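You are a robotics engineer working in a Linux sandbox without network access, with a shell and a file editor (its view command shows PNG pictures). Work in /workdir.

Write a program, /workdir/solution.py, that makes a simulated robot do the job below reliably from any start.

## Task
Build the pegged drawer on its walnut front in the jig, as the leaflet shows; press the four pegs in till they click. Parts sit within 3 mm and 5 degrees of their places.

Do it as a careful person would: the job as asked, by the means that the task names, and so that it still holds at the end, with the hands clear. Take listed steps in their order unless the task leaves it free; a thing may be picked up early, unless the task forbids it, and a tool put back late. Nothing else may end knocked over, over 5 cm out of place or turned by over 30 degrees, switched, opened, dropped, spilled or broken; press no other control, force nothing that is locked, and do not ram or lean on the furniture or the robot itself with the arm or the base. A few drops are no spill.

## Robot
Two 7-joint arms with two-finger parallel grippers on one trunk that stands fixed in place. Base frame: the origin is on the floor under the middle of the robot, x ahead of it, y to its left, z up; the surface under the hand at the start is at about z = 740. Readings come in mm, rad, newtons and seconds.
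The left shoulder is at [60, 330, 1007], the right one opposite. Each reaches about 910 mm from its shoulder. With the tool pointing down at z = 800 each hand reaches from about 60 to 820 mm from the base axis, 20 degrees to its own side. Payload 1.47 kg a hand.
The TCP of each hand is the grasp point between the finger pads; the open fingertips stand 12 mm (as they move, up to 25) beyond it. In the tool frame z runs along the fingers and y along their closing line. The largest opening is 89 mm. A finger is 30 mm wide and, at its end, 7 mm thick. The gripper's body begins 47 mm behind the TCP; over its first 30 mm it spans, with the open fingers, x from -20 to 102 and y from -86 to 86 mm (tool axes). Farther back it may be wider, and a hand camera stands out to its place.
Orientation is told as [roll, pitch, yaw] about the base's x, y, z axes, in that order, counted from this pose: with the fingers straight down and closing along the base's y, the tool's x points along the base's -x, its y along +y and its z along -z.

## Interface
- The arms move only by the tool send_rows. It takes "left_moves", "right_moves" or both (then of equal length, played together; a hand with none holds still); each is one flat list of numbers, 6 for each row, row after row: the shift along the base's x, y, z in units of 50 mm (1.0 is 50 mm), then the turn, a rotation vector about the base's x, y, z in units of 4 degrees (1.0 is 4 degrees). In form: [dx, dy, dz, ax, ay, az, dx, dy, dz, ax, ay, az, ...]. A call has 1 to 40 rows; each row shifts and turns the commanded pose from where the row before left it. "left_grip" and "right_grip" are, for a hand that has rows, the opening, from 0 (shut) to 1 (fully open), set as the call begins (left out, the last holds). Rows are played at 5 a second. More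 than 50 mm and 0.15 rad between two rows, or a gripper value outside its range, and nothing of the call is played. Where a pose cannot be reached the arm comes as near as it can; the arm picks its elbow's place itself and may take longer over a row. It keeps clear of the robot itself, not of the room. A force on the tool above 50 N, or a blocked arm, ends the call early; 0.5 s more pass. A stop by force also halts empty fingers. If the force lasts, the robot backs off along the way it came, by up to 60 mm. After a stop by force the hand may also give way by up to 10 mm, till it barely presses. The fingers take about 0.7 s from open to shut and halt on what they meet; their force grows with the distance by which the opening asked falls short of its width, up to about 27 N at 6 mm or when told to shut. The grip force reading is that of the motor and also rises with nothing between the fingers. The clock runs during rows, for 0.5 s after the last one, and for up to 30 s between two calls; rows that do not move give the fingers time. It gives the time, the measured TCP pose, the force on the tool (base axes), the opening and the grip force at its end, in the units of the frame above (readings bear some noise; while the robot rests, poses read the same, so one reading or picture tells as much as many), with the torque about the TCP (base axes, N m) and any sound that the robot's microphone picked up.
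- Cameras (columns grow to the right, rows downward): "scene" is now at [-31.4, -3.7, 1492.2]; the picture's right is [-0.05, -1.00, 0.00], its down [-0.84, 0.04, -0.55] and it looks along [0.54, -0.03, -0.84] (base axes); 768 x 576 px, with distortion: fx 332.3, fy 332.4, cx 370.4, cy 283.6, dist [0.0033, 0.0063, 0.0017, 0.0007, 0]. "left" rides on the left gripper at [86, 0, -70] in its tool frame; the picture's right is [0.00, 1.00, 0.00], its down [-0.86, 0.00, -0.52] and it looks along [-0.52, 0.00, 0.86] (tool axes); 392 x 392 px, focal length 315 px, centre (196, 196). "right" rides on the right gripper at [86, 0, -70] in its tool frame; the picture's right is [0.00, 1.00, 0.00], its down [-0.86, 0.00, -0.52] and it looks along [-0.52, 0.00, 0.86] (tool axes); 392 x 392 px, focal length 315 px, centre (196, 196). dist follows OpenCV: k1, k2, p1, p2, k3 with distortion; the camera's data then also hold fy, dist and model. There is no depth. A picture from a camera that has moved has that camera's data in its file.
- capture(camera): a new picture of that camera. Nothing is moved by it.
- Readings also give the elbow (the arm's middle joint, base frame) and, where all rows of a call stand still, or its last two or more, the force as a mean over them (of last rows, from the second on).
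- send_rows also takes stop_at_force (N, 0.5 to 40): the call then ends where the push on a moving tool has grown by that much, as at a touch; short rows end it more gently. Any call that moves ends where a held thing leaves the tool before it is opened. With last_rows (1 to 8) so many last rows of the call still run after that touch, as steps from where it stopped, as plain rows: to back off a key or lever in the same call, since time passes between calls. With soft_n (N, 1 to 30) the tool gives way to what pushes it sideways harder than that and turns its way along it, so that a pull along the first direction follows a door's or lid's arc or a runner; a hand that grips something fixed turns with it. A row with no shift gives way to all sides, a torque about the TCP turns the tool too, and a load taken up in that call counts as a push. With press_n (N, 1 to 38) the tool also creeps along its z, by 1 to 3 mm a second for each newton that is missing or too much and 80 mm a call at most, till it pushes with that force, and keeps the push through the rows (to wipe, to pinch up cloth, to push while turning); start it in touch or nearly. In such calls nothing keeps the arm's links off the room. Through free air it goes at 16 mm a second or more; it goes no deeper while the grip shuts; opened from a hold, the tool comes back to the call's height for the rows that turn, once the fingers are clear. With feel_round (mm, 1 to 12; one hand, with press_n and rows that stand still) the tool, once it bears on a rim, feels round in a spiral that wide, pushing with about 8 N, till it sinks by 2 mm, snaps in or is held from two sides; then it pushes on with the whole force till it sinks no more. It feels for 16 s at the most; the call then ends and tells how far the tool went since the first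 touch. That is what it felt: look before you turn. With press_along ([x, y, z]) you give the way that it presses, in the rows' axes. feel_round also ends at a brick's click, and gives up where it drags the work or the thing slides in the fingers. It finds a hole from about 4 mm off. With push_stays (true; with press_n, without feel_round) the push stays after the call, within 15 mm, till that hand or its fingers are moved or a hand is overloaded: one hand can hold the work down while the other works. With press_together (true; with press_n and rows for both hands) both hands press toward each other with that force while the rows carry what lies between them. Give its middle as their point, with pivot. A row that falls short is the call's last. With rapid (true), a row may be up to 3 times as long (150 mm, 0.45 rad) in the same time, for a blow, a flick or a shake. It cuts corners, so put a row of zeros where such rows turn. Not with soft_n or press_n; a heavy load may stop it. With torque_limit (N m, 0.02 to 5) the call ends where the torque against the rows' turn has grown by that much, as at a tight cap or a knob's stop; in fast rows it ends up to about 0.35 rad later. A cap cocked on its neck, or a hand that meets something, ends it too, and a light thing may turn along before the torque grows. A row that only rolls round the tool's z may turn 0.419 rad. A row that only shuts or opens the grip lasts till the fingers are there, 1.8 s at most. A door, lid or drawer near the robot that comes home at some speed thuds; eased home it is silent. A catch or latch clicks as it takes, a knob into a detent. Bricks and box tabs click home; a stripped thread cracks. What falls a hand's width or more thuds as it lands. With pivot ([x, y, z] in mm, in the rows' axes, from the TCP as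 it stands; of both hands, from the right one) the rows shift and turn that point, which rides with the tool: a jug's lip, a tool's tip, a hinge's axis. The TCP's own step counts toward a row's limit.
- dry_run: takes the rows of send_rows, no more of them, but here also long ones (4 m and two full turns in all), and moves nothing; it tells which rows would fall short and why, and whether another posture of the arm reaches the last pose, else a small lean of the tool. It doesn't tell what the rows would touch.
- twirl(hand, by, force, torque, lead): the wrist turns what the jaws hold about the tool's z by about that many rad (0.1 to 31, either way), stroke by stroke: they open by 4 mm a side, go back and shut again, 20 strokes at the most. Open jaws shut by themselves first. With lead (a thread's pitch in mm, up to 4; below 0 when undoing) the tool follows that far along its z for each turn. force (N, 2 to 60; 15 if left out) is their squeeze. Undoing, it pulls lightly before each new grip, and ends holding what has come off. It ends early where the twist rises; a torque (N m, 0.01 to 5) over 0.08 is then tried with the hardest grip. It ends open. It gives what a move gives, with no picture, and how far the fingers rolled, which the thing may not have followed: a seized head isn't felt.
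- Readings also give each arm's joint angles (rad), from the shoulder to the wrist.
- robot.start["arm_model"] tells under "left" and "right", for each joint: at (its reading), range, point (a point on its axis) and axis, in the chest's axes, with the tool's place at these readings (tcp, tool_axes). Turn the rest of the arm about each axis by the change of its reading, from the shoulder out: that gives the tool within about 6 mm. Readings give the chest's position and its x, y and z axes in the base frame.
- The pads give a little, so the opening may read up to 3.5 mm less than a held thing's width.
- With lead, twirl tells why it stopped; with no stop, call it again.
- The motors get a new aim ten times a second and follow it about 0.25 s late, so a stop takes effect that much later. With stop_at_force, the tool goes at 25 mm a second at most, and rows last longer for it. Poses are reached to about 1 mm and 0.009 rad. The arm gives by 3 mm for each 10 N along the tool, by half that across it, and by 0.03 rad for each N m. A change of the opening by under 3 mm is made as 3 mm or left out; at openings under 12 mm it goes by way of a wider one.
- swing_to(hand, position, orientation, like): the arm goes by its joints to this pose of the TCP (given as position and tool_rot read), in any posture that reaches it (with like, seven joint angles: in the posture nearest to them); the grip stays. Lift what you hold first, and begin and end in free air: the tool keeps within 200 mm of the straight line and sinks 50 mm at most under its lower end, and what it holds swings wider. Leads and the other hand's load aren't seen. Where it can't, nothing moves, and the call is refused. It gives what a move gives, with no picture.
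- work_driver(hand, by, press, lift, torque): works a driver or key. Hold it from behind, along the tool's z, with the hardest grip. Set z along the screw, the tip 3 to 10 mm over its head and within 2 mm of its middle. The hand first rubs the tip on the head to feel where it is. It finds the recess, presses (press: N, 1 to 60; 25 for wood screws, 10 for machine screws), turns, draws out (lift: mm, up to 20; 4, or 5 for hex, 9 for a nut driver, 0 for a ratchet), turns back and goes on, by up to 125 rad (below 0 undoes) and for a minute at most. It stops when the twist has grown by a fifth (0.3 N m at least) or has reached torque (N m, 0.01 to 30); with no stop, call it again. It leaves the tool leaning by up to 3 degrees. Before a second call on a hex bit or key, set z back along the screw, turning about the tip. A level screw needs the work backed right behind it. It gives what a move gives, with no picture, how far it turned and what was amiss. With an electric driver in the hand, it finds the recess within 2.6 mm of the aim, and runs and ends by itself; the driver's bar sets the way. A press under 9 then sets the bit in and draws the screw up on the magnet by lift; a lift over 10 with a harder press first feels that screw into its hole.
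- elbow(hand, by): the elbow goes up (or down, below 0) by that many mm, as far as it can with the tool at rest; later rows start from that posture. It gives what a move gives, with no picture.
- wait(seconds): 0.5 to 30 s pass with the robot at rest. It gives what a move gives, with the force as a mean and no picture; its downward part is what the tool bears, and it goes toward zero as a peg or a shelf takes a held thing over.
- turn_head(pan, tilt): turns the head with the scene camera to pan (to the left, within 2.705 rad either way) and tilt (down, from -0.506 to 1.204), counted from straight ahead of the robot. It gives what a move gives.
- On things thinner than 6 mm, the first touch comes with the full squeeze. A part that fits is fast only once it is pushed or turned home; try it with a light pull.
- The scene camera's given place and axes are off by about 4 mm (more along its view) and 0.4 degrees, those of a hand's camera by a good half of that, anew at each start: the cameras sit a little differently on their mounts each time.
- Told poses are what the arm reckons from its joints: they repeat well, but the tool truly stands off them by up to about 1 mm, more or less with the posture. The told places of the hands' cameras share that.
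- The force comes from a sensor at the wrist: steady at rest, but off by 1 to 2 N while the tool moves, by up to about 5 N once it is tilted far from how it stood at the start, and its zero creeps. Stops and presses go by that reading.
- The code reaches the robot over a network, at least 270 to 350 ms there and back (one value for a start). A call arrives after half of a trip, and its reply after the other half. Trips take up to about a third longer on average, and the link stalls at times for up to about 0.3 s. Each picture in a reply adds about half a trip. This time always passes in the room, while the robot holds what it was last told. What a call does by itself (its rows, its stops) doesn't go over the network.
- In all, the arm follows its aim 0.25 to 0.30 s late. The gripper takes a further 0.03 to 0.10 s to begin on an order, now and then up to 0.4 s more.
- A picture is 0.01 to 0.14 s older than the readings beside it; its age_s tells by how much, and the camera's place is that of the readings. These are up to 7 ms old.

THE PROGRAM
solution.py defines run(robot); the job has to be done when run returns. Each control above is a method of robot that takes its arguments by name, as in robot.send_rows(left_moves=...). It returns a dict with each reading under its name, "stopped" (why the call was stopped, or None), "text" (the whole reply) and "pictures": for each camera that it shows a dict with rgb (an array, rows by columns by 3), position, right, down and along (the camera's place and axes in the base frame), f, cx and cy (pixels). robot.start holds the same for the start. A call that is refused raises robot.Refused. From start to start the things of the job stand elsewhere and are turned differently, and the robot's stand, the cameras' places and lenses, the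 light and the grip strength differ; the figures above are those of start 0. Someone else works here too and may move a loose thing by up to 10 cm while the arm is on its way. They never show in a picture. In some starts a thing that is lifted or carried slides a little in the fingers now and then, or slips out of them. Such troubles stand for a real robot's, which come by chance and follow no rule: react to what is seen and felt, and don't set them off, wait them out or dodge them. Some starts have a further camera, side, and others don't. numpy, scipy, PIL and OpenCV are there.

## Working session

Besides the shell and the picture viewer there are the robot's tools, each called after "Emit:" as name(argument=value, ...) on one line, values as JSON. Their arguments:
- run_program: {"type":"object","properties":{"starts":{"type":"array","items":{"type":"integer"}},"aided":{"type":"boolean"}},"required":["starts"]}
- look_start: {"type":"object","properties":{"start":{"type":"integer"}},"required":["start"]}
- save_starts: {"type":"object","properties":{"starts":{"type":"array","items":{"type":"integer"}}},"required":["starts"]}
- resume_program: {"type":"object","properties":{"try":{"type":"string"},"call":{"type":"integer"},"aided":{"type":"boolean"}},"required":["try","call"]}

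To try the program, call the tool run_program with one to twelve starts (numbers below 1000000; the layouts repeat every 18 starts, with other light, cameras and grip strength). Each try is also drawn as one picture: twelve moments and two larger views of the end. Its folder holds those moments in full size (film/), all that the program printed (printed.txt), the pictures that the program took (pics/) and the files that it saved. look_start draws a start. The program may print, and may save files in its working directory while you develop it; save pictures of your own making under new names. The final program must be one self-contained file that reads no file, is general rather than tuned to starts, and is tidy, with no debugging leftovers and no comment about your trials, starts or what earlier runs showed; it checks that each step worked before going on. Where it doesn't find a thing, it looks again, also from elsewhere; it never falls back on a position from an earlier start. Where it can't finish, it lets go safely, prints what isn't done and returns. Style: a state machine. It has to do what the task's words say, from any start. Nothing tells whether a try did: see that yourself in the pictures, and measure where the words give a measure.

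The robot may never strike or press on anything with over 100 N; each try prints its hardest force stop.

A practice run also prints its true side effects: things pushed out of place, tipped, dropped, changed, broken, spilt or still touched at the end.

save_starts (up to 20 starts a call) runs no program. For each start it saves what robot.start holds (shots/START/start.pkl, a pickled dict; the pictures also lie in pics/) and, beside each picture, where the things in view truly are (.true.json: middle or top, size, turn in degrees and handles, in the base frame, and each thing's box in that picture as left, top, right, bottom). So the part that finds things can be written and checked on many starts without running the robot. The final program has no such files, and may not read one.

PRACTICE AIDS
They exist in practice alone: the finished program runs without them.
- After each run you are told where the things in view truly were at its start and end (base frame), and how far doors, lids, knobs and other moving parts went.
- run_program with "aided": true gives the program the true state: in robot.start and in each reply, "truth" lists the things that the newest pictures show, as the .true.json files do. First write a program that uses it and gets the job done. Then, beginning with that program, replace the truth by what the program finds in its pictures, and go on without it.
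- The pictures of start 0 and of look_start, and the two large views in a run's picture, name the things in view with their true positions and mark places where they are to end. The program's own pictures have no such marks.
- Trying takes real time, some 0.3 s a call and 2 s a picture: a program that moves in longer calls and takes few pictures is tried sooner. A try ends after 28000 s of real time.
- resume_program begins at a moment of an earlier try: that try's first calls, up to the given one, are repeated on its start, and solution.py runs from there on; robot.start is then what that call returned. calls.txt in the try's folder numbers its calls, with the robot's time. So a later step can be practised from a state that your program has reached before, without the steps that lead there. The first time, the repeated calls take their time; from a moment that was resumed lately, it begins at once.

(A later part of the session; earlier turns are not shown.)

```bash
cd /workdir && cat src/a_geometry.py src/b_vision.py
```

```text
"""Build the pegged drawer on its front in the jig.

The parts are found in the head camera's picture and then measured by fitting their edges in the
pictures of the hand cameras. While one hand seats a part, the other one watches the joint.
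Lengths are in mm and forces in N; angles are in degrees unless a name says rad.
"""
import enum
import functools
import itertools

import cv2
import numpy as np
from scipy.optimize import least_squares
from scipy.spatial import cKDTree
from scipy.spatial.transform import Rotation

X, Y, Z = np.eye(3)
TABLE = 740.0


class Trouble(Exception):
    """A step did not work as planned."""


# ---------------------------------------------------------------- geometry

def norm(vector):
    return np.linalg.norm(vector, axis=-1)


def unit(vector):
    return vector / np.maximum(norm(vector), 1e-9)[..., None]


def turn(vector):
    """The rotation matrix of a rotation vector in degrees."""
    return Rotation.from_rotvec(np.radians(vector)).as_matrix()


def turn_of(matrix):
    return np.degrees(Rotation.from_matrix(matrix).as_rotvec())


def turn_between(a, b):
    """The shortest rotation vector that takes direction a to direction b."""
    axis = np.cross(a, b)
    return unit(axis) * np.degrees(np.arctan2(norm(axis), np.dot(a, b)))


def angle_between(a, b):
    return np.degrees(np.arctan2(norm(np.cross(a, b)), np.dot(a, b)))


def heading(vector):
    return np.degrees(np.arctan2(vector[1], vector[0]))


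def level(angle):
    """The level direction with that heading."""
    return turn(angle * Z) @ X


def raised_direction(azimuth, elevation):
    return turn(azimuth * Z) @ turn(-elevation * Y) @ X


def wrap(angle):
    return (angle + 180) % 360 - 180


def span(half, step):
    count = int(round(half / step))
    return np.arange(-count, count + 1) * step


class Pose:
    """A rigid placement with origin p and axes R. Calling it places points; adding shifts it."""

    def __init__(self, p=(0, 0, 0), R=None):
        self.p = np.array(p, float)
        self.R = np.eye(3) if R is None else np.array(R, float)

    def __call__(self, points):
        return np.asarray(points, float) @ self.R.T + self.p

    def __matmul__(self, other):
        return Pose(self(other.p), self.R @ other.R)

    def __add__(self, shift):
        return Pose(self.p + shift, self.R)

    def __sub__(self, shift):
        return Pose(self.p - shift, self.R)

    def local(self, points):
        return (np.asarray(points, float) - self.p) @ self.R

    def inverse(self):
        return Pose(-self.p @ self.R, self.R.T)

    def turned(self, vector, about=None):
        about = self.p if about is None else about
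        R = turn(vector)
        return Pose(about + R @ (self.p - about), R @ self.R)

    def stepped(self, step, frame):
        """This pose after a shift and turn (six numbers) along and about the axes of frame."""
        return self.turned(frame.R @ step[3:], frame.p) + frame.R @ step[:3]

    def way_to(self, other):
        return other.p - self.p, turn_of(other.R @ self.R.T)

    def near(self, other, shift, angle):
        way = self.way_to(other)
        return bool(norm(way[0]) <= shift and norm(way[1]) <= angle)

    def blend(self, other, share):
        shift, rotation = self.way_to(other)
        return self.turned(share * rotation) + share * shift


def placed(point, yaw=0.0):
    return Pose(point, turn(yaw * Z))


def lattice(low, high, step):
    """Points on the faces of a box, at most step apart."""
    marks = [np.linspace(a, b, int(np.ceil((b - a) / step)) + 1) for a, b in zip(low, high)]
    points = np.stack(np.meshgrid(*marks), -1).reshape(-1, 3)
    return points[((points == low) | (points == high)).any(1)]


def circle(centre, radius):
    """Points and tangents of a level circle."""
    angles = np.linspace(0, 2 * np.pi, int(5 * radius), endpoint=False)
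    out = np.stack([np.cos(angles), np.sin(angles), 0 * angles], 1)
    return centre + radius * out, np.cross(Z, out)


class Block:
    """A box (x0, x1, y0, y1, z0, z1) with disjoint boxes cut from it and holes (x, y, z, radius).

    Edges where the function vague is true are not looked for in pictures.
    """

    def __init__(self, box, cuts=(), holes=(), vague=None, colour=None):
        self.vague, self.colour = vague, colour
        self.boxes = np.array([box, *cuts], float).reshape(-1, 3, 2)
        self.low, self.high = self.boxes[0].T
        self.holes = np.array(holes, float).reshape(-1, 4)
        self.sampled = None

    def solid(self, points):
        within = ((points[..., None, :] > self.boxes[..., 0]) & (points[..., None, :] < self.boxes[..., 1])).all(-1)
        return within[..., 0] & ~within[..., 1:].any(-1)

    def edges(self, eye):
        """Points and tangents along the sharp edges."""
        if self.sampled is None:
            marks = [np.unique(self.boxes[:, k]) for k in range(3)]
            pieces = [circle(hole[:3], hole[3]) for hole in self.holes]
            for k in range(3):
                along, first, second = np.roll(np.eye(3), -k, 0)
                steps = np.arange(self.low[k] + 0.53, self.high[k], 1.0)[:, None] * along
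                for a, b in itertools.product(marks[(k + 1) % 3], marks[(k + 2) % 3]):
                    points = steps + a * first + b * second
                    filled = sum(self.solid(points + 0.01 * (i * first + j * second)).astype(int)
                                 for i in (-1, 1) for j in (-1, 1))
                    points = points[filled % 2 == 1]
                    pieces.append((points, 0 * points + along))
            points, tangents = (np.vstack(piece) for piece in zip(*pieces))
            sharp = ~self.vague(*points.T) if self.vague else slice(None)
            self.sampled = points[sharp], tangents[sharp]
        return self.sampled

    def skin(self, step):
        return lattice(self.low, self.high, step)

    def passage(self, points, eye):
        """How far the sight line from each point to the eye runs through the material."""
        rays = eye - points
        rays = np.where(abs(rays) < 1e-9, 1e-9, rays)
        cross = (self.boxes[None] - points[:, None, :, None]) / rays[:, None, :, None]
        inside = (cross.max(3).min(2).clip(0, 1) - cross.min(3).max(2).clip(0, 1)).clip(0)
        return (inside[:, 0] - inside[:, 1:].sum(1)) * norm(rays)

    def distance(self, points):
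        out = np.maximum(self.low - points, points - self.high)
        return norm(out.clip(0)) + out.max(-1).clip(None, 0)


class Turned:
    """A solid of revolution about z, given by the (z, radius) corners of its profile."""

    def __init__(self, profile, rims, colour):
        self.colour = colour
        self.heights, self.radii = np.array(profile, float).T
        self.low = np.array([-self.radii.max(), -self.radii.max(), self.heights[0]])
        self.high = np.array([self.radii.max(), self.radii.max(), self.heights[-1]])
        self.rims = [circle(self.heights[i] * Z, self.radii[i]) for i in rims]

    def radius(self, height):
        return np.interp(height, self.heights, self.radii, left=0, right=0)

    def solid(self, points):
        return norm(points[..., :2]) < self.radius(points[..., 2])

    def edges(self, eye):
        """Points and tangents along the rims and along the outline as the eye sees it."""
        heights = np.arange(self.low[2] + 0.5, self.high[2], 1.0)
        heights = heights[abs(self.radius(heights + 0.4) - self.radius(heights - 0.4)) < 0.1]
        across = self.radius(heights)[:, None] * unit(np.cross(Z, eye))
        pieces = self.rims + [(heights[:, None] * Z + way * across, 0 * across + Z) for way in (-1, 1)]
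        return tuple(np.vstack(piece) for piece in zip(*pieces))

    def skin(self, step):
        heights = np.linspace(self.low[2], self.high[2], int((self.high[2] - self.low[2]) / step) + 2)
        return np.vstack([heights[:, None] * Z + self.radius(heights)[:, None] * level(way) for way in range(0, 360, 45)])

    def passage(self, points, eye):
        rays = unit(eye - points)
        reach = norm(self.high - self.low) / 2
        nearest = (((self.low + self.high) / 2 - points) * rays).sum(1)
        steps = nearest[:, None] + span(reach, 0.5)
        trail = points[:, None] + steps[..., None] * rays[:, None]
        return 0.5 * ((norm(trail[..., :2]) < self.radius(trail[..., 2]) - 0.1) & (steps > 0)).sum(1)

    def distance(self, points):
        height = points[..., 2].clip(self.low[2], self.high[2])
        out, beyond = norm(points[..., :2]) - self.radius(height), abs(points[..., 2] - height)
        return np.where(beyond > 0, np.hypot(out.clip(0), beyond), out)


class Body:
    """A shape at a pose."""

    def __init__(self, name, shape, pose=None):
        self.name, self.shape, self.pose = name, shape, pose
        self.rest = None    # the pose at which a part was last seen to sit in the drawer

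    def middle(self):
        return self.pose((self.shape.low + self.shape.high) / 2)

    def corners(self):
        return self.pose(list(itertools.product(*zip(self.shape.low, self.shape.high))))

    def skin(self):
        return self.pose(self.shape.skin(self.size() / 14))

    def size(self):
        return norm(self.shape.high - self.shape.low)

    def long_axis(self):
        return int(np.argmax(self.shape.high - self.shape.low))

    def upright(self):
        return self.pose.R[2, 2] > 0.95

    def distance(self, points):
        return self.shape.distance(self.pose.local(points))


# ---------------------------------------------------------------- the drawer's parts
# Each part's axes are those of the finished drawer: x toward the grooves, y along the front, z up.

PITCH = 107.5               # from the drawer's middle to the middle of a side
HOUSING_DEPTH = 9.0
SHOULDER = 161.0            # the height of a side under the back
PEG_LENGTH, PEG_SHANK = 38.0, 28.0
PEG_SLOPE = 6.0             # of a peg that lies on the table
PEG_ROWS = (-15.0, 13.5)    # the pegs' places along x, from the middle of the front

FRONT = Block((-42, 42, -125, 125, -18, 0),
              [(-28.4, 38.4, way * PITCH - 7.9, way * PITCH + 7.9, -HOUSING_DEPTH, 0) for way in (-1, 1)]
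              + [(26.1, 31.9, 7.9 - PITCH, PITCH - 7.9, -6, 0)], [(-12, 0, 0, 12)], lambda x, y, z: z < -9.5, 'walnut')
SIDES = {way: Block((-33, 33, -7.5, 7.5, 0, 171),
                    [(-33, 21, -7.5, 7.5, SHOULDER, 171), (21, 27, *sorted((-7.5 * way, -1.5 * way)), 0, 171)],
                    [(row - 5, 0, SHOULDER, 4.3) for row in PEG_ROWS], colour='maple') for way in (1, -1)}
BACK = Block((-29, 29, -122, 122, -15, 0),
             [(-25.6, 29, way * PITCH - 8.1, way * PITCH + 8.1, -15, -10) for way in (-1, 1)],
             [(row + 3, way * PITCH, z, 4.3) for row in PEG_ROWS for way in (-1, 1) for z in (0, -10)], colour='maple')
BOTTOM = Block((-2.5, 2.5, -105.5, 105.5, -89, 89), vague=lambda x, y, z: (abs(y) > 100) & (z < -83), colour='maple')
PEG = Turned([(0, 3), (1.5, 4), (PEG_SHANK, 4), (PEG_SHANK + 0.01, 6.5), (37, 6.5), (PEG_LENGTH, 5.5)],
             rims=(0, 3, 5), colour='walnut')

# The fixtures have their origins on the table. The leaflet's origin is the middle of its foot.
JIG = Block((-66, 66, -155, 155, 0, 12), colour='maple')
JIG_BARS = [Block((-62, 62, -90, 90, 12, 24), colour='grey'), Block((-30, 30, -145, 145, 12, 24), colour='grey')]
SIDE_STAND = Block((-59, 47, -61.5, 61.5, 0, 30), colour='grey')
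BOTTOM_STAND = Block((-24, 24, -120, 120, 0, 30), colour='grey')
RACK_HOLES = (-54, -18, 18, 54)
RACK = Block((-20, 20, -75.5, 75.5, 0, 24), holes=[(0, y, 24, 4.3) for y in RACK_HOLES], colour='grey')
LEAFLET = Block((0, 4, -210, 210, 0, 306))
RAIL = Block((-4, 30, -700, 700, 0, 110))
LEAFLET_PROP = Block((110, 193, -210, 210, 0, 190))


# ---------------------------------------------------------------- pictures

GAMMA = 2.2     # the light at a pixel is its value to this power


class View:
    """A picture with its camera, which truly stands a small step (slack) off its told pose."""

    def __init__(self, picture, mount=None, screens=()):
        axes = Rotation.from_matrix(np.array([picture['right'], picture['down'], picture['along']]).T).as_matrix()
        self.place(Pose(picture['position'], axes) @ (mount or Pose()))
        self.focal = np.array([picture['f'], picture.get('fy', picture['f'])])
        self.centre = np.array([picture['cx'], picture['cy']]) - 0.5
        self.screens = list(screens)
        image = np.ascontiguousarray(picture['rgb'])
        if picture.get('dist') is not None:
            lens = np.array([[self.focal[0], 0, self.centre[0]], [0, self.focal[1], self.centre[1]], [0, 0, 1]])
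            image = cv2.undistort(image, lens, np.array(picture['dist'], float))
        self.image = image.astype(np.float32)
        self.size = np.array(image.shape[1::-1])
        self.slopes, self.colours = {}, None

    def place(self, told, slack=np.zeros(6)):
        self.told, self.slack, self.pose = told, np.array(slack), told.stepped(slack, told)

    def project(self, points):
        local = self.pose.local(points)
        return self.centre + self.focal * local[..., :2] / np.maximum(local[..., 2:], 1)

    def ray(self, pixels):
        flat = (np.asarray(pixels, float) - self.centre) / self.focal
        return unit(np.concatenate([flat, np.ones_like(flat[..., :1])], -1)) @ self.pose.R.T

    def land(self, pixels, height):
        """Where the pixels' rays meet that height."""
        rays = self.ray(pixels)
        return self.pose.p + rays * (height - self.pose.p[2]) / rays[..., 2:]

    def frames(self, points, margin=3):
        pixels = self.project(points)
        return ((pixels > margin) & (pixels < self.size - 1 - margin)).all(-1) & (self.pose.local(points)[..., 2] > 20)

    def shows(self, points, bodies):
        """Which points lie in the picture with none of the bodies or grippers before them."""
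        shown = self.frames(points)
        shown[shown] = in_sight(points[shown], self.pose.p, [*bodies, *self.screens])
        return shown

    def contrast(self, pixels, normals, blur):
        """How sharply the light changes at the pixels along the normals. In light, unlike in pixel values, blur shifts no edge."""
        if blur not in self.slopes:
            smooth = cv2.GaussianBlur(self.image ** GAMMA / GAMMA, (0, 0), blur)
            self.slopes[blur] = [cv2.Scharr(smooth, -1, *way, scale=np.hypot(blur, 0.7) / 32) for way in ((1, 0), (0, 1))]
        across, down = (sample(slope, pixels, cv2.INTER_CUBIC) for slope in self.slopes[blur])
        return norm(across * normals[..., :1] + down * normals[..., 1:])

    def grain(self, pixels):
        """The least contrast that counts as an edge at these pixels."""
        brightness = sample(self.image, pixels).mean(-1) + 5
        return 0.2 * np.sqrt(brightness + 5) * brightness ** (GAMMA - 1)


def in_sight(points, eye, bodies):
    """Which points have none of the bodies between them and the eye."""
    free = np.ones(len(points), bool)
    if len(points):
        centre = points.mean(0)
        line, spread = np.linspace(centre, eye, 12), norm(points - centre).max() + norm(eye - centre) / 22
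        for body in bodies:
            if body.distance(line).min() < spread:
                free[free] = body.shape.passage(body.pose.local(points[free]), body.pose.local(eye)) < 0.6
    return free


def sample(image, pixels, method=cv2.INTER_LINEAR, outside=0.0):
    flat = np.asarray(pixels, np.float32).reshape(-1, 2)
    padded = np.resize(flat, (len(flat) // 1024 + 1, 1024, 2))
    values = cv2.remap(image, padded, None, method, borderValue=outside)
    return values.reshape(-1, *image.shape[2:])[:len(flat)].reshape(*pixels.shape[:-1], *image.shape[2:])


def picture_normals(view, points, tangents):
    along = view.project(points + 0.5 * tangents) - view.project(points - 0.5 * tangents)
    return unit(along)[..., ::-1] * (-1, 1), norm(along)


def outline(view, body, others=(), spacing=2.5):
    """Points and tangents of the body's edges that the view shows, clear of one another."""
    points, tangents = body.shape.edges(body.pose.local(view.pose.p))
    points, tangents = body.pose(points), tangents @ body.pose.R.T
    shown = view.shows(points, [body] + [other for other in others if other is not body])
    points, tangents = points[shown], tangents[shown]
    if len(points) < 2:
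        return points, tangents
    pixels = view.project(points)
    normals, _ = picture_normals(view, points, tangents)
    keep = np.ones(len(points), bool)
    i, j = cKDTree(pixels).query_pairs(2.2, output_type='ndarray').T
    crowded = abs(((pixels[i] - pixels[j]) * normals[i]).sum(1)) > 0.7
    keep[i[crowded]] = keep[j[crowded]] = False
    _, first = np.unique(np.floor(pixels[keep] / spacing), axis=0, return_index=True)
    return points[keep][first], tangents[keep][first]


def edge_offsets(view, points, tangents, reach):
    """For each point, the normal in the picture and how far along it the best edge lies (nan: none)."""
    normals, _ = picture_normals(view, points, tangents)
    steps = span(reach + 0.5, 0.5)
    trail = view.project(points)[:, None] + steps[:, None] * normals[:, None]
    sideways = normals[:, None, ::-1] * (1, -1)
    profile = sum(view.contrast(trail + k * sideways, normals[:, None], 0.7) for k in (-1, 0, 1)) / 3
    before, here, after = profile[:, :-2], profile[:, 1:-1], profile[:, 2:]
    sharpness = here / view.grain(trail[:, 1:-1])
    merit = np.sqrt(sharpness) * np.exp(-(steps[1:-1] / reach) ** 2) * ((here >= before) & (here > after) & (sharpness > 1))
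    best = np.arange(len(points)), merit.argmax(1)
    bend = np.minimum(before[best] - 2 * here[best] + after[best], -1e-9)
    offsets = steps[1:-1][best[1]] + 0.25 * (before[best] - after[best]) / bend
    return normals, np.where(merit[best] > 0, offsets, np.nan), sharpness[best]


def agreement(views, body, others=()):
    """The share of the body's visible edges that the pictures confirm, and the number of points tried."""
    offsets = np.concatenate([edge_offsets(view, *outline(view, body, others), 1.5)[1] for view in views])
    return (np.mean(abs(offsets) < 0.8) if len(offsets) else 0.0), len(offsets)


def support(views, body, others=()):
    """Evidence for the body's pose: sharp edges where they should be count for it, and missing ones against it."""
    total = 0.0
    for view in views:
        _, offsets, contrast = edge_offsets(view, *outline(view, body, others), 1.5)
        total += np.sum((abs(offsets) < 0.8) * contrast / (contrast + 4) - 0.3)
    return total


def search(views, bodies, others, frame, ranges, doubt=np.zeros(6)):
    """Move the bodies together to the best of a grid of poses, by their edges and colours.

    ranges gives (half width, step) for some of the six axes of frame; doubt is what a unit of each costs, as a share of the score.
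    """
    if not ranges:
        return
    steps = np.zeros((1, 6))
    for axis, (half, step) in ranges.items():
        steps = (steps[:, None] + span(half, step)[:, None] * np.eye(6)[axis]).reshape(-1, 6)
    turns = turn(steps[:, 3:] @ frame.R.T)
    score, scenery = np.zeros(len(steps)), [*bodies, *(other for other in others if other not in bodies)]
    for view, body in itertools.product(views, bodies):
        points, tangents = outline(view, body, scenery)
        if not len(points):
            continue
        weight, thinned = len(points), slice(None, None, len(points) // 250 + 1)
        normals, _ = picture_normals(view, points[thinned], tangents[thinned])
        inner = patches(view, body, scenery) if body.shape.colour else points[:0]
        points = np.vstack([points[thinned], inner[::len(inner) // 150 + 1]])
        tint = likeness(view, body.shape.colour) if len(inner) else None
        for chunk in np.array_split(np.arange(len(steps)), len(steps) // 1000 + 1):
            moved = (points - frame.p) @ turns[chunk].transpose(0, 2, 1) + frame(steps[chunk, :3])[:, None]
            on_edges, on_faces = np.split(view.project(moved), [len(normals)], axis=1)
            contrast = view.contrast(on_edges, normals, 1.2) / view.grain(on_edges)
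            score[chunk] += weight * (contrast / (contrast + 4)).mean(1)
            if len(inner):
                score[chunk] += weight * COLOUR_WEIGHT * sample(tint, on_faces).mean(1)
    best = steps[(score - score.max() * (abs(steps) @ doubt)).argmax()]
    for body in bodies:
        body.pose = body.pose.stepped(best, frame)


COLOUR_WEIGHT, EDGE_WEIGHT = 0.4, 0.6
POSTURE_PLAY = np.array([0.7, 0.7, 0.7, 0.12, 0.12, 0.12])
MOUNT_PLAY = np.array([3, 3, 3, 0.4, 0.4, 0.4])


def adjust(views, freedom, others=(), reaches=(4, 3, 2, 1.5, 1.5), mount_play=MOUNT_PLAY * 1e-3, focus=None):
    """Fit bodies and cameras to the edges in the pictures; returns the shift common to the cameras.

    freedom maps each body to a frame and to how far it may be off along and about that frame's axes.
    Edges near the point focus count most.
    """
    bodies = list(freedom)
    scenery = bodies + [other for other in others if other not in freedom]
    play = np.concatenate([freedom[body][1] for body in bodies] + [POSTURE_PLAY] * len(views) + [mount_play])
    state = np.zeros(len(play))
    parts = state.reshape(-1, 6)
    parts[len(bodies):-1] = [view.slack for view in views]
    starts = [body.pose for body in bodies] + [view.told for view in views]

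    def leverage(pull, points, frame):
        return np.hstack([pull @ frame.R, np.radians(np.cross(points - frame.p, pull)) @ frame.R])

    @functools.lru_cache
    def edges(view, body, place):
        """The visible edges in the body's axes, found anew only when it has moved to another place."""
        points, tangents = outline(view, body, scenery)
        return body.pose.local(points), tangents @ body.pose.R

    for reach in reaches:
        rows, offsets, weights = [np.zeros((0, len(play)))], [[]], [[]]
        for (v, view), (b, body) in itertools.product(enumerate(views, len(bodies)), enumerate(bodies)):
            points, tangents = edges(view, body, tuple(np.round(parts[b] / 1.5)))
            points, tangents = body.pose(points), tangents @ body.pose.R.T
            normals, offset, contrast = edge_offsets(view, points, tangents, reach)
            found = ~np.isnan(offset)
            points, normals = points[found], normals[found]
            pull = np.stack([((view.project(points + 0.5 * axis) - view.project(points - 0.5 * axis)) * normals).sum(1)
                             for axis in (X, Y, Z)], 1)
            row = np.zeros((len(points), len(parts), 6))
            frame = freedom[body][0]
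            row[:, b] = leverage(pull, points, frame + frame.R @ parts[b, :3])
            row[:, v] = row[:, -1] = -leverage(pull, points, view.pose)
            rows.append(row.reshape(len(points), len(play)))
            offsets.append(offset[found])
            nearness = 1.0 if focus is None else 0.25 + 3 / (1 + (norm(points - focus) / 40) ** 2)
            weights.append(nearness * contrast[found] / (contrast[found] + 3))
        rows, offsets, weights = np.vstack(rows), np.concatenate(offsets), np.concatenate(weights)
        change = np.zeros(len(play))
        for tolerance in reach * np.array([0.6, 0.4, 0.3, 0.25]):
            weighted = rows.T * (EDGE_WEIGHT * weights / (1 + ((offsets - rows @ change) / tolerance) ** 2))
            change = np.linalg.solve(weighted @ rows + np.diag(play ** -2), weighted @ offsets - state / play ** 2)
        state += change
        for k, body in enumerate(bodies):
            body.pose = starts[k].stepped(parts[k], freedom[body][0])
        for k, view in enumerate(views, len(bodies)):
            view.place(starts[k].stepped(parts[-1], starts[k]), parts[k])
    return Pose(parts[-1, :3], turn(parts[-1, 3:]))


def calibrate(views, front, others=()):
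    """Fit the front, and how the camera sits on its mount, to views of the front from several sides."""
    corners = front.corners()
    marks, frame = front.pose.local(corners), front.pose
    told, seen = [view.told for view in views], []
    for view in views:
        front.pose = frame
        search([view], [front], others, frame, {0: (25, 1.5), 1: (25, 1.5), 5: (3, 1.5)})
        search([view], [front], others, front.pose, {0: (4, 0.8), 1: (4, 0.8), 2: (6, 1.5), 5: (1.5, 0.5)})
        adjust([view], {front: (front.pose, np.array([3, 3, 3, 0.3, 0.3, 1]))}, others, (3, 2, 1.5))
        seen.append(view.project(front.pose(marks)))
    play = np.concatenate([(20, 20, 1, 0.05, 0.05, 3), MOUNT_PLAY])

    def misses(state):
        front.pose = frame.stepped(state[:6], frame)
        for view, pose in zip(views, told):
            view.place(pose.stepped(state[6:], pose))
        return np.concatenate([state / play] + [(view.project(front.pose(marks)) - pixels).ravel()
                                                for view, pixels in zip(views, seen)])

    state = least_squares(misses, np.zeros(12), loss='soft_l1').x
    misses(state)
    rest = adjust(views, {front: (front.pose, play[:6])}, others, (3, 2, 1.5, 1.5), MOUNT_PLAY)
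    return Pose(state[6:9], turn(state[9:])) @ rest


# ---------------------------------------------------------------- the gripper's outline

FINGER = 30.0   # a finger's width


def fingertip(width):
    """How far the fingertips stand beyond the TCP at that opening."""
    return np.interp(width, (0, 27, 45, 58, 71, 80, 89), (25, 24.3, 22.8, 21, 18, 15.3, 12))


def gripper_boxes(width):
    """Boxes in the tool frame that cover the gripper, the camera's housing last."""
    tip, half = fingertip(width), width / 2
    finger = [(7, tip - 10, tip), (8, tip - 18, tip - 10), (13, tip - 38, tip - 18)]
    boxes = [(-FINGER / 2, FINGER / 2, *sorted((way * half, way * (half + y))), z0, z1) for y, z0, z1 in finger for way in (-1, 1)]
    for way in (-1, 1):
        boxes.append((-20, 20, *sorted((way * (half + 2), way * (half + 26))), tip - 62, tip - 38))
        boxes.append((-23, 23, *sorted((way * 15, way * max(half + 42, 62))), -85, tip - 62))
    return boxes + [(-58, -40, -21, 21, -125, -76), (-40, 40, -58, 58, -160, -75), (40, 106, -24, 24, -125, -47)]
```

```bash
cd /workdir && cat src/c_finding.py && sed -n 1,250p src/d_arm.py
```

```text
# ---------------------------------------------------------------- finding things by colour

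# log(red / green) and log(blue / green), each less that of the table's green mat
COLOURS = {'mat': (0, 0), 'grey': (0.2, 0.13), 'maple': (0.32, -0.11), 'walnut': (0.55, -0.11), 'red': (1.2, 0)}
UNSEEN = 0.5


def colour_maps(view):
    """For each colour, how well each pixel matches it, from 0 to 1."""
    if view.colours is None:
        red, green, blue = np.log(cv2.GaussianBlur(view.image, (0, 0), 0.7) + 4).transpose(2, 0, 1)
        tones = np.stack([red - green, blue - green, green], -1)
        lit = tones[(green > 3.9) & (green < 5.4)]
        greenness = -np.maximum(lit[:, 0], lit[:, 1]) - lit[:, :2].mean(1)
        mat = np.median(lit[greenness > 0.75 * np.percentile(greenness, 96)], axis=0)
        tones -= mat
        misses = {name: norm(tones[..., :2] - colour) for name, colour in COLOURS.items()}
        darkness = np.clip(-tones[..., 2] / 0.6, 0, 1) * (tones[..., 1] > -0.1)
        misses['maple'] += 0.12 * darkness
        weights = {name: np.exp(-miss / 0.03) for name, miss in misses.items()}
        bright = np.clip((tones[..., 2] + 2.3) / 0.6, 0, 1)
        weights['walnut'] *= ~grown((misses['red'] < 0.4) & (red > 4.2), 4)
        total = sum(weights.values()) + np.exp(-0.25 / 0.03)
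        weights['peg'] = weights['walnut'] + 0.8 * weights['maple'] + 0.6 * weights['grey']     # from afar a peg's colour blurs
        view.colours = {name: np.float32(bright * weight / total) for name, weight in weights.items()}
        overexposed = red > np.log(250)
        view.colours['grey'][overexposed] = 1
        view.colours['maple'][overexposed] = np.where(blue[overexposed] < np.log(240), 1, UNSEEN)
    return view.colours


def likeness(view, colour):
    """For each pixel, from 1 where it has the colour to -1 where it has another; 0 where that is not clear."""
    maps = colour_maps(view)
    return np.clip(2 * maps[colour] - sum(maps[name] for name in COLOURS), -1, 1)


def patches(view, body, others=()):
    """Points spread over the faces of the body that the view shows, a little in from its outline."""
    shape = body.shape
    surface, middle = shape.skin(body.size() / 22), (shape.low + shape.high) / 2
    inner = middle + (surface - middle) * (1 - 3.5 / (shape.high - shape.low))
    shown = view.shows(body.pose(surface), [body, *(other for other in others if other is not body)])
    return body.pose(inner[shown & shape.solid(inner)])


def colouring(views, body, others=()):
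    """The shares of the body's visible faces that have its colour in the pictures, and that have another one."""
    found = np.concatenate([sample(likeness(view, body.shape.colour), view.project(patches(view, body, others))) for view in views])
    return (np.mean(found > 0.3), np.mean(found < -0.3)) if len(found) else (0.0, 0.0)


def silhouette(view, body):
    """The pixels that the box round a body takes up."""
    mask = np.zeros(view.image.shape[:2], np.uint8)
    points = body.pose(lattice(body.shape.low, body.shape.high, 40))
    points = points[view.pose.local(points)[:, 2] > 15]
    if len(points) > 2:
        cv2.fillConvexPoly(mask, cv2.convexHull(np.int32(view.project(points).round())), 1)
    return mask > 0


def grown(mask, pixels):
    return cv2.dilate(np.uint8(mask), np.ones((2 * pixels + 1,) * 2)) > 0


def table_extent(view):
    """The least and the greatest x and y of the mat."""
    mat = cv2.morphologyEx(np.uint8(colour_maps(view)['mat'] > 0.9), cv2.MORPH_OPEN, np.ones((5, 5)))
    _, labels, stats, _ = cv2.connectedComponentsWithStats(mat)
    rows, columns = np.nonzero(labels == 1 + stats[1:, cv2.CC_STAT_AREA].argmax())
    return np.percentile(view.land(np.stack([columns, rows], 1), TABLE)[:, :2], (0.05, 99.95), axis=0)


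def grid(low, high, step):
    """Places on the table between two corners."""
    return np.stack(np.meshgrid(*(np.arange(a, b, step) for a, b in zip(low[:2], high[:2])), TABLE), -1).reshape(-1, 3)


def spot(view, pieces, yaws, spots, known=(), rim=9.0):
    """The best pose on the table for a thing made of (shape, pose, colour) pieces, and its score from 0 to 1.

    The score tells how well the pieces have their colours, and the table round the first piece has the mat's.
    """
    hidden = grown(np.any([silhouette(view, body) for body in [*known, *view.screens]], axis=0), 1)
    maps = {name: np.where(hidden, np.float32(UNSEEN), image) for name, image in colour_maps(view).items()}
    samples = []
    for shape, pose, colour in pieces:
        points, middle = shape.skin(norm(shape.high - shape.low) / 14), (shape.low + shape.high) / 2
        samples.append((pose(points), pose(middle + (points - middle) * (1 - 3 / (shape.high - shape.low))), colour))
    surface, core, colour = samples[0]
    low, high = surface.min(0), surface.max(0)
    ring = lattice(low - rim, high + rim, norm(high - low) / 14)
    ring = ring[(ring[:, 2] == low[2] - rim) & ((ring[:, :2] <= low[:2] - rim) | (ring[:, :2] >= high[:2] + rim)).any(1)]
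    samples.append((ring * (1, 1, 0), ring * (1, 1, 0), 'mat'))
    probes = [(0, 0, high[2])] + [0.35 * (high - low)[:2].max() * level(way) + high[2] * Z for way in range(0, 360, 15)]
    spots = spots[view.frames(spots, -60)]
    spots = spots[sample(maps[colour] * ~hidden, view.project(spots[:, None] + probes)).max(1, initial=0) > 0.5]
    best = None, 0.0
    tiles = np.round(spots[:, :2] / 150)
    for tile, yaw in itertools.product(np.unique(tiles, axis=0), yaws):
        here = spots[(tiles == tile).all(1)]
        frame = placed(here.mean(0), yaw)
        eye = frame.local(view.pose.p)
        shares = {}
        for surface, inner, colour in samples:
            seen = np.all([shape.passage(pose.local(surface), pose.local(eye)) < 1 for shape, pose, _ in pieces], axis=0)
            if seen.any():
                points = here[:, None] + inner[seen][::seen.sum() // 60 + 1] @ frame.R.T
                shares.setdefault(colour, []).append(sample(maps[colour], view.project(points), outside=UNSEEN).mean(1))
        scores = np.prod([np.mean(share, axis=0) for share in shares.values()], axis=0) ** (1 / len(shares))
        here, scores = here[scores > max(best[1], 0.4)], scores[scores > max(best[1], 0.4)]
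        for body in known if len(here) else ():
            scores *= body.distance(here[:, None] + core @ frame.R.T).min(1) > -6
        if scores.max(initial=0) > best[1]:
            best = placed(here[scores.argmax()], yaw), scores.max()
    return best


SIDE_SLOTS = {way: Pose((0, 35 * way, 6)) for way in (1, -1)}
RACK_SLOTS = [Pose((0, y, 4)) for y in RACK_HOLES]
BOTTOM_SLOT = Pose((0, 0, 95))
LEAFLET_LEAN = Pose(R=turn(30 * Y))
LOOKS = {
    'jig': [(JIG, Pose(), 'maple'), (FRONT, Pose(30 * Z), 'walnut')] + [(bar, Pose(), 'grey') for bar in JIG_BARS],
    'bottom stand': [(BOTTOM_STAND, Pose(), 'grey'), (BOTTOM, BOTTOM_SLOT, 'maple')],
    'side stand': [(SIDE_STAND, Pose(), 'grey')] + [(SIDES[way], slot, 'maple') for way, slot in SIDE_SLOTS.items()],
    'leaflet': [(LEAFLET, LEAFLET_LEAN, 'grey')],
    'rack': [(RACK, Pose(), 'grey')] + [(PEG, slot, 'peg') for slot in RACK_SLOTS],
}


def crossing(shape, eye, rays):
    """How far from the eye the rays enter and leave the box round a shape."""
    rays = np.where(abs(rays) < 1e-9, 1e-9, rays)
    ends = (shape.low - eye) / rays, (shape.high - eye) / rays
    return np.minimum(*ends).max(-1), np.maximum(*ends).min(-1)


class Strays:
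    """The pixels of a view that have a colour which none of the known bodies accounts for."""

    def __init__(self, view, colour, known):
        self.view, self.tint = view, likeness(view, colour)
        rays, bodies, maps = view.ray(np.indices(view.size).T), [*known, *view.screens], colour_maps(view)
        self.depth, owners = np.full(self.tint.shape, 5000, np.float32), np.full(self.tint.shape, -1)
        for k, body in enumerate(bodies):
            area = silhouette(view, body)
            enter, leave = crossing(body.shape, body.pose.local(view.pose.p), rays[area] @ body.pose.R)
            first = (enter < leave) & (enter < self.depth[area])
            area[area] = first
            self.depth[area], owners[area] = enter[first], k
        stray = (maps[colour] > 0.5) & (owners >= 0)
        for k, body in enumerate(bodies):
            if body.shape.colour in (colour, None):
                stray &= ~grown(owners == k, 4)
            else:
                stray &= (owners != k) | (maps[body.shape.colour] < 0.5)
        note('mask', self, stray)
        self.rays, self.ends = rays[stray], view.pose.p + rays[stray] * self.depth[stray, None]
        self.labels = cv2.connectedComponents(np.uint8(grown(stray, 1)))[1][stray]
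        self.areas = np.bincount(self.labels, self.depth[stray] ** 2 / view.focal.prod())

    def blobs(self, shape):
        """The places of the patches that are large enough to be a part of that shape, the largest first."""
        least = 0.1 * np.sort(shape.high - shape.low)[1:].prod()
        return [self.ends[self.labels == k].mean(0) for k in np.argsort(-self.areas) if self.areas[k] > least]

    def toward(self, point, radius):
        """Some rays of the larger patches that pass within the radius of a point."""
        near = norm(np.cross(self.rays, point - self.view.pose.p)) < radius
        areas = self.areas[self.labels] * near
        rays = self.rays[areas > 0.15 * areas.max(initial=0)]
        return rays[::len(rays) // 100 + 1]


def cover(seen, shape, point, known):
    """The pose of a shape near a point that best covers the stray pixels of several views, and no others."""
    middle, size = (shape.low + shape.high) / 2, norm(shape.high - shape.low)
    core = (shape.skin(size / 10) - middle) * (1 - 2 / (shape.high - shape.low))
    bundles = [strays.toward(point, 0.7 * size + 15) for strays in seen]
    neighbours = [body for body in known if body.distance(point) < size + 20]

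    def misfit(places, turns):
        points = places[:, None] + core @ turns.transpose(0, 2, 1)
        gaps = np.min([body.distance(points) for body in neighbours], axis=0)
        cost = 2 * np.mean(gaps < -1.5, axis=1) + 0.02 * gaps.min(1).clip(0) + 0.3 * places[:, 2] / size
        for strays, rays in zip(seen, bundles):
            eye, pixels = strays.view.pose.p, strays.view.project(points)
            shown = norm(points - eye) < sample(strays.depth, pixels) + 3
            if size * strays.view.focal[0] > 30 * norm(point - eye):
                cost += 2 * np.mean(shown * -sample(strays.tint, pixels).clip(None, 0), axis=1)
            if len(rays):
                enter, leave = crossing(shape, (eye - places)[:, None] @ turns + middle, rays @ turns)
                cost += 1.5 * (1 - np.exp(10 * (leave - enter).clip(None, 0) / size).mean(1))
        return cost

    chance = np.random.default_rng(0)
    places, turns = point + chance.normal(0, size / 4, (3000, 3)), Rotation.random(3000, chance).as_matrix()
    for count, spread in zip(np.geomspace(60, 2, 30).astype(int), np.geomspace(0.3, 0.01, 30)):
        costs = misfit(places, turns).reshape(-1, 12)
        best = (12 * np.arange(len(costs)) + costs.argmin(1))[costs.min(1).argsort()[:count]]
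        steps = chance.normal(0, spread, (len(best), 12, 6)) * chance.random((len(best), 12, 6)) * (np.arange(12) > 0)[:, None]
        places = (places[best, None] + steps[..., :3] * size / 2).reshape(-1, 3)
        turns = np.repeat(turns[best], 12, axis=0) @ turn(steps[..., 3:].reshape(-1, 3) * 120)
    return Pose(places[0], turns[0]) @ Pose(-middle)


def rested(part):
    """The part's pose, turned the shortest way so that it lies or stands on the table."""
    R = part.pose.R
    axis = 2 if part.shape is PEG else abs(R[2]).argmax()
    wanted = np.sign(R[2, axis]) * Z
    if part.shape is PEG and abs(R[2, 2]) < 0.7:
        wanted = raised_direction(heading(R[:, 2]), PEG_SLOPE)
    pose = part.pose.turned(turn_between(R[:, axis], wanted), part.middle())
    return pose + (TABLE - pose(part.shape.skin(4))[:, 2].min()) * Z


def flips(part):
    """The poses in which the part takes up about the same room."""
    axes = part.pose.R.T[:1] if part.shape is PEG else part.pose.R.T
    return [part.pose] + [part.pose.turned(180 * axis, part.middle()) for axis in axes]


# ---------------------------------------------------------------- the arms

DOWN = np.diag([-1.0, 1.0, -1.0])
OPEN = 89.0
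BEND, SIDEWAYS_GIVE = 0.18, 0.6     # about how far the fingertips go sideways for each newton along and across the tool


class Dropped(Trouble):
    """The held part has left the fingers."""


def tool_at(point, yaw, tilt=(0, 0, 0)):
    """The tool pointing down with that yaw, then tilted by a rotation vector."""
    return Pose(point, turn(tilt) @ turn(yaw * Z) @ DOWN)


def tilt_and_yaw(pose):
    tilt = turn_between(-Z, pose.R[:, 2])
    return tilt, heading(turn(-tilt) @ -pose.R[:, 0])


def eased(length):
    """Shares of a move that starts and ends gently, with no step longer than 1 / length."""
    count = int(np.ceil(max(1.0, 1.57 * length if length > 1 else 1.0)))
    return (1 - np.cos(np.pi * np.arange(1, count + 1) / count)) / 2


@functools.lru_cache
def gripper_points(width):
    """Points that cover the gripper in the tool frame: close together on the fingers, a little outside the rest."""
    boxes = np.reshape(gripper_boxes(width), (-1, 3, 2)).transpose(0, 2, 1)
    return np.vstack([lattice(low, high, 8) if low[2] > -30 else lattice(low - 4, high + 4, 15) for low, high in boxes])


def clearance(points, bodies, radius=0.0):
    """The least distance from the points, or from balls about them, to the bodies."""
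    return min((body.distance(points) - radius).min() for body in bodies)


class Chain:
    """The kinematics of an arm."""

    def __init__(self, model, chest):
        self.rest = np.array(model['at'])
        self.limits = np.array(model['range'])
        self.points = chest(model['point'])
        self.axes = unit(np.array(model['axis']) @ chest.R.T)
        self.tool = chest @ Pose(model['tcp'], Rotation.from_matrix(np.array(model['tool_axes']).T).as_matrix())
        self.shoulder = self.points[0]
        self.length = norm(self.points[3] - self.shoulder) + norm(self.points[5] - self.points[3])

    def forward(self, joints):
        """The tool's pose and the joints' points and axes."""
        turns = Rotation.from_rotvec(self.axes * (joints - self.rest)[:, None]).as_matrix()
        R, p = np.eye(3), np.zeros(3)
        points, axes = np.empty((7, 3)), np.empty((7, 3))
        for i in range(7):
            points[i], axes[i] = R @ self.points[i] + p, R @ self.axes[i]
            R = R @ turns[i]
            p = points[i] - R @ self.points[i]
        return Pose(p, R) @ self.tool, points, axes

    def spare(self, goal):
        """Roughly how much farther the arm could stretch at this pose."""
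        along = goal.R[:, 2]
        way = goal.p - 247 * along - self.shoulder
        return self.length - np.hypot(way @ along, norm(np.cross(way, along)) - 76)

    def solve(self, goal, joints=None):
        """Joint angles for the pose, near the given ones or else with the elbow up; None if out of reach."""
        fresh = joints is None
        if self.spare(goal) < (8 if fresh else 0):
            return None
        if fresh:
            azimuth = np.radians(heading(goal.p - 247 * goal.R[:, 2] - self.shoulder))
            joints = np.array([azimuth * self.axes[0, 2], 0, 0, 1.5, 0, 1.4, 0])
            here = self.forward(joints)[0]
            joints[6] = np.radians(wrap(tilt_and_yaw(goal)[1] - tilt_and_yaw(here)[1])) * self.axes[6] @ -self.tool.R[:, 2]
        ease = np.array([1, 1, 0.15, 1, 1, 1, 1])
        for _ in range(25):
            pose, points, axes = self.forward(joints)
            shift, rotation = pose.way_to(goal)
            miss = np.concatenate([shift, 200 * np.radians(rotation)])
            if norm(miss) < 1:
                break
            slope = np.vstack([np.cross(axes, pose.p - points).T, 200 * axes.T])
            change = ease * (slope.T @ np.linalg.solve(slope * ease @ slope.T + 100 * np.eye(6), miss))
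            joints = joints + change / max(1, abs(change).max() / 0.5)
        else:
            return None
        if fresh:
            joints[6] = np.radians(wrap(np.degrees(joints[6])))
        within = (joints > self.limits[:, 0] + 0.08) & (joints < self.limits[:, 1] - 0.08)
        return joints if within.all() and joints[5] > 0.15 else None

    def strain(self, pose):
        """A cost for a pose that bends the arm to near its limits."""
        joints = self.solve(pose)
        if joints is None:
            return np.inf
        return 25 / self.spare(pose) + 3 * (abs(joints) - (9, 9, 0.5, 2.5, 1.2, 2.4, 2.5)).clip(0).sum() + 3 * max(0, 0.5 - joints[5])

    def links(self, joints):
        """The centres and radii of balls that cover the arm from the elbow to the gripper."""
        pose, points, _ = self.forward(joints)
        centres = np.vstack([np.linspace(points[3], points[5], 8), pose(np.outer((-180, -225, -270), Z))])
        return centres, np.array([60] * 8 + [48] * 3)


class Arm:
    """One arm with its gripper, its camera and the part that it holds."""

    def __init__(self, cell, name):
        self.cell, self.name = cell, name
        start = cell.reading
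        self.chain = Chain(start['arm_model'][name], Pose(start['chest position'], np.array(start['chest axes']).T))
        self.way = 1 if name == 'left' else -1
        self.home = tool_at(self.chain.shoulder + (90, 380 * self.way, 100), -100 * self.way)
        self.aim = self.pose()
        self.mount = Pose()
        self.view = View(start['pictures'][name])
        self.camera = self.aim.inverse() @ self.view.pose
        self.load = self.grasp = self.load_width = None
        self.yielding = False
        self.parked = self.bodies(self.home)[-5:]   # the upper arm, which stays near the table

    def read(self, key):
        return self.cell.reading[f'{self.name}_{key}']

    def pose(self):
        return Pose(self.read('position'), Rotation.from_euler('xyz', self.read('tool_rot')).as_matrix() @ DOWN)

    def joints(self):
        return np.array(self.read('joint angles'))

    def other(self):
        return self.cell.arms[self.cell.arms[0] is self]

    def hull(self, pose=None, width=None):
        """The gripper as bodies, the camera's housing last."""
        pose = pose or self.pose()
        return [Body(self.name, Block(box), pose) for box in gripper_boxes(self.read('width') if width is None else width)]

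    def bodies(self, pose=None, width=None):
        """The gripper and the arm as bodies, as they stand or as they would stand at a pose."""
        joints = self.joints() if pose is None else self.chain.solve(pose)
        centres, radii = self.chain.links(joints)
        upper = np.linspace(self.chain.shoulder, centres[0], 5)
        balls = zip([*centres, *upper], [*radii, *[75] * 5])
        return self.hull(pose, width) + [Body(self.name, Block(np.tile((-0.85 * r, 0.85 * r), 3)), Pose(c)) for c, r in balls]

    def obstacles(self):
        """All that this arm must not touch: the things on the table and the other arm."""
        return [body for body in self.cell.bodies() if body is not self.load] + self.cell.haze + self.other().bodies()

    def room(self, pose, width, obstacles, joints=None):
        """The clearance of the gripper and arm at a pose; negative if it is out of reach."""
        room = clearance(pose(gripper_points(width)), obstacles)
        joints = self.chain.solve(pose, joints) if room > -1 else None
        if joints is None:
            return -100.0
        centres, radii = self.chain.links(joints)
        return min(room, clearance(centres, obstacles, radii) + 10)

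    def rows(self, poses):
        """The rows that lead along the poses, rounded as the robot rounds them, and the pose at their end."""
        aim, rows = self.aim, []
        for pose in poses:
            shift, rotation = aim.way_to(pose)
            shift, rotation = np.round(shift, 1), np.degrees(np.round(np.radians(rotation), 3))
            rows += [float(value) for value in (*shift / 50, *rotation / 4)]
            aim = aim.turned(rotation) + shift
        return {f'{self.name}_moves': rows}, aim

    def send(self, poses, width=None, **options):
        """Play the poses as rows; tells whether the call was stopped."""
        if width is not None:
            options[f'{self.name}_grip'] = float(np.clip(width / OPEN, 0, 1))
        for first in range(0, len(poses), 40):
            rows, end = self.rows(poses[first:first + 40])
            self.cell.reading = self.cell.robot.send_rows(**rows, **options)
            stopped = self.cell.reading['stopped']
            self.aim = self.pose() if stopped else end
            if stopped:
                break
        note('send', self, stopped)
        if self.load is not None:
            self.load.pose = self.pose() @ self.grasp
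            if self.read('width') < self.load_width - 2.5 or 'left the tool' in (stopped or ''):
                part, self.load = self.load, None
                raise Dropped(f'the {part.name} slipped out of the fingers')
        return bool(stopped)

    def carrying(self, pose):
        """The tool pose that gives the load this pose."""
        return pose @ self.grasp.inverse()

    def open(self, width):
        self.load = None
        self.send([self.aim] * 2, width)

    def shut(self):
        """Shut the fingers and tell the opening at which they halt."""
        self.send([self.aim] * 3, 0)
        self.load_width = self.read('width')
        return self.load_width

    def hold(self, part):
        self.load, self.grasp = part, self.pose().inverse() @ part.pose

    def straight(self, goal, step):
        shift, rotation = self.aim.way_to(goal)
        return [self.aim.blend(goal, share) for share in eased(max(norm(shift) / step, norm(rotation) / min(step / 2, 7)))]

    def arrive(self, goal):
        """Check that the tool has come to the goal, and make up for a small miss."""
        if not self.pose().near(goal, 2, 0.8):
            self.aim = self.pose()
            if not self.aim.near(goal, 15, 6) or self.send(self.straight(goal, 5)) or not self.pose().near(goal, 3, 1.5):
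                self.aim = self.pose()
                raise Trouble(f'the {self.name} hand did not reach its place')

    def line(self, goal, step=15, width=None):
        """Go straight to the goal through free air."""
        if self.send(self.straight(goal, step), width):
            raise Trouble(f'the {self.name} hand was stopped on its way')
        self.arrive(goal)

    def settle(self, goal):
        """Come down onto a near goal in free air. The arm ignores tiny steps, so the last ones are large."""
        self.send(self.straight(goal + 5 * Z, 5) + [goal + 5 * Z, goal + 2.5 * Z, goal])
        self.aim = self.aim.blend(self.pose(), 0.35)

    def steps(self, goal, step=2.5):
        """Poses at even steps to the goal."""
        shift, rotation = self.aim.way_to(goal)
        count = max(1, int(max(norm(shift) / step, norm(rotation))))
        return [self.aim.blend(goal, (k + 1) / count) for k in range(count)]

    def feel(self, goal, force, step=2.5):
        """Go straight to the goal at a crawl; tells whether something was touched on the way."""
        return self.send(self.steps(goal, step), stop_at_force=force)

    def feel_round(self, radius, force):
        """Press down and feel in a spiral for a hole."""
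        self.send([self.aim] * 2, press_n=force, press_along=[0, 0, -1], feel_round=radius)
        note('felt', self.cell.reading['stopped'])
        self.aim = self.pose()
```

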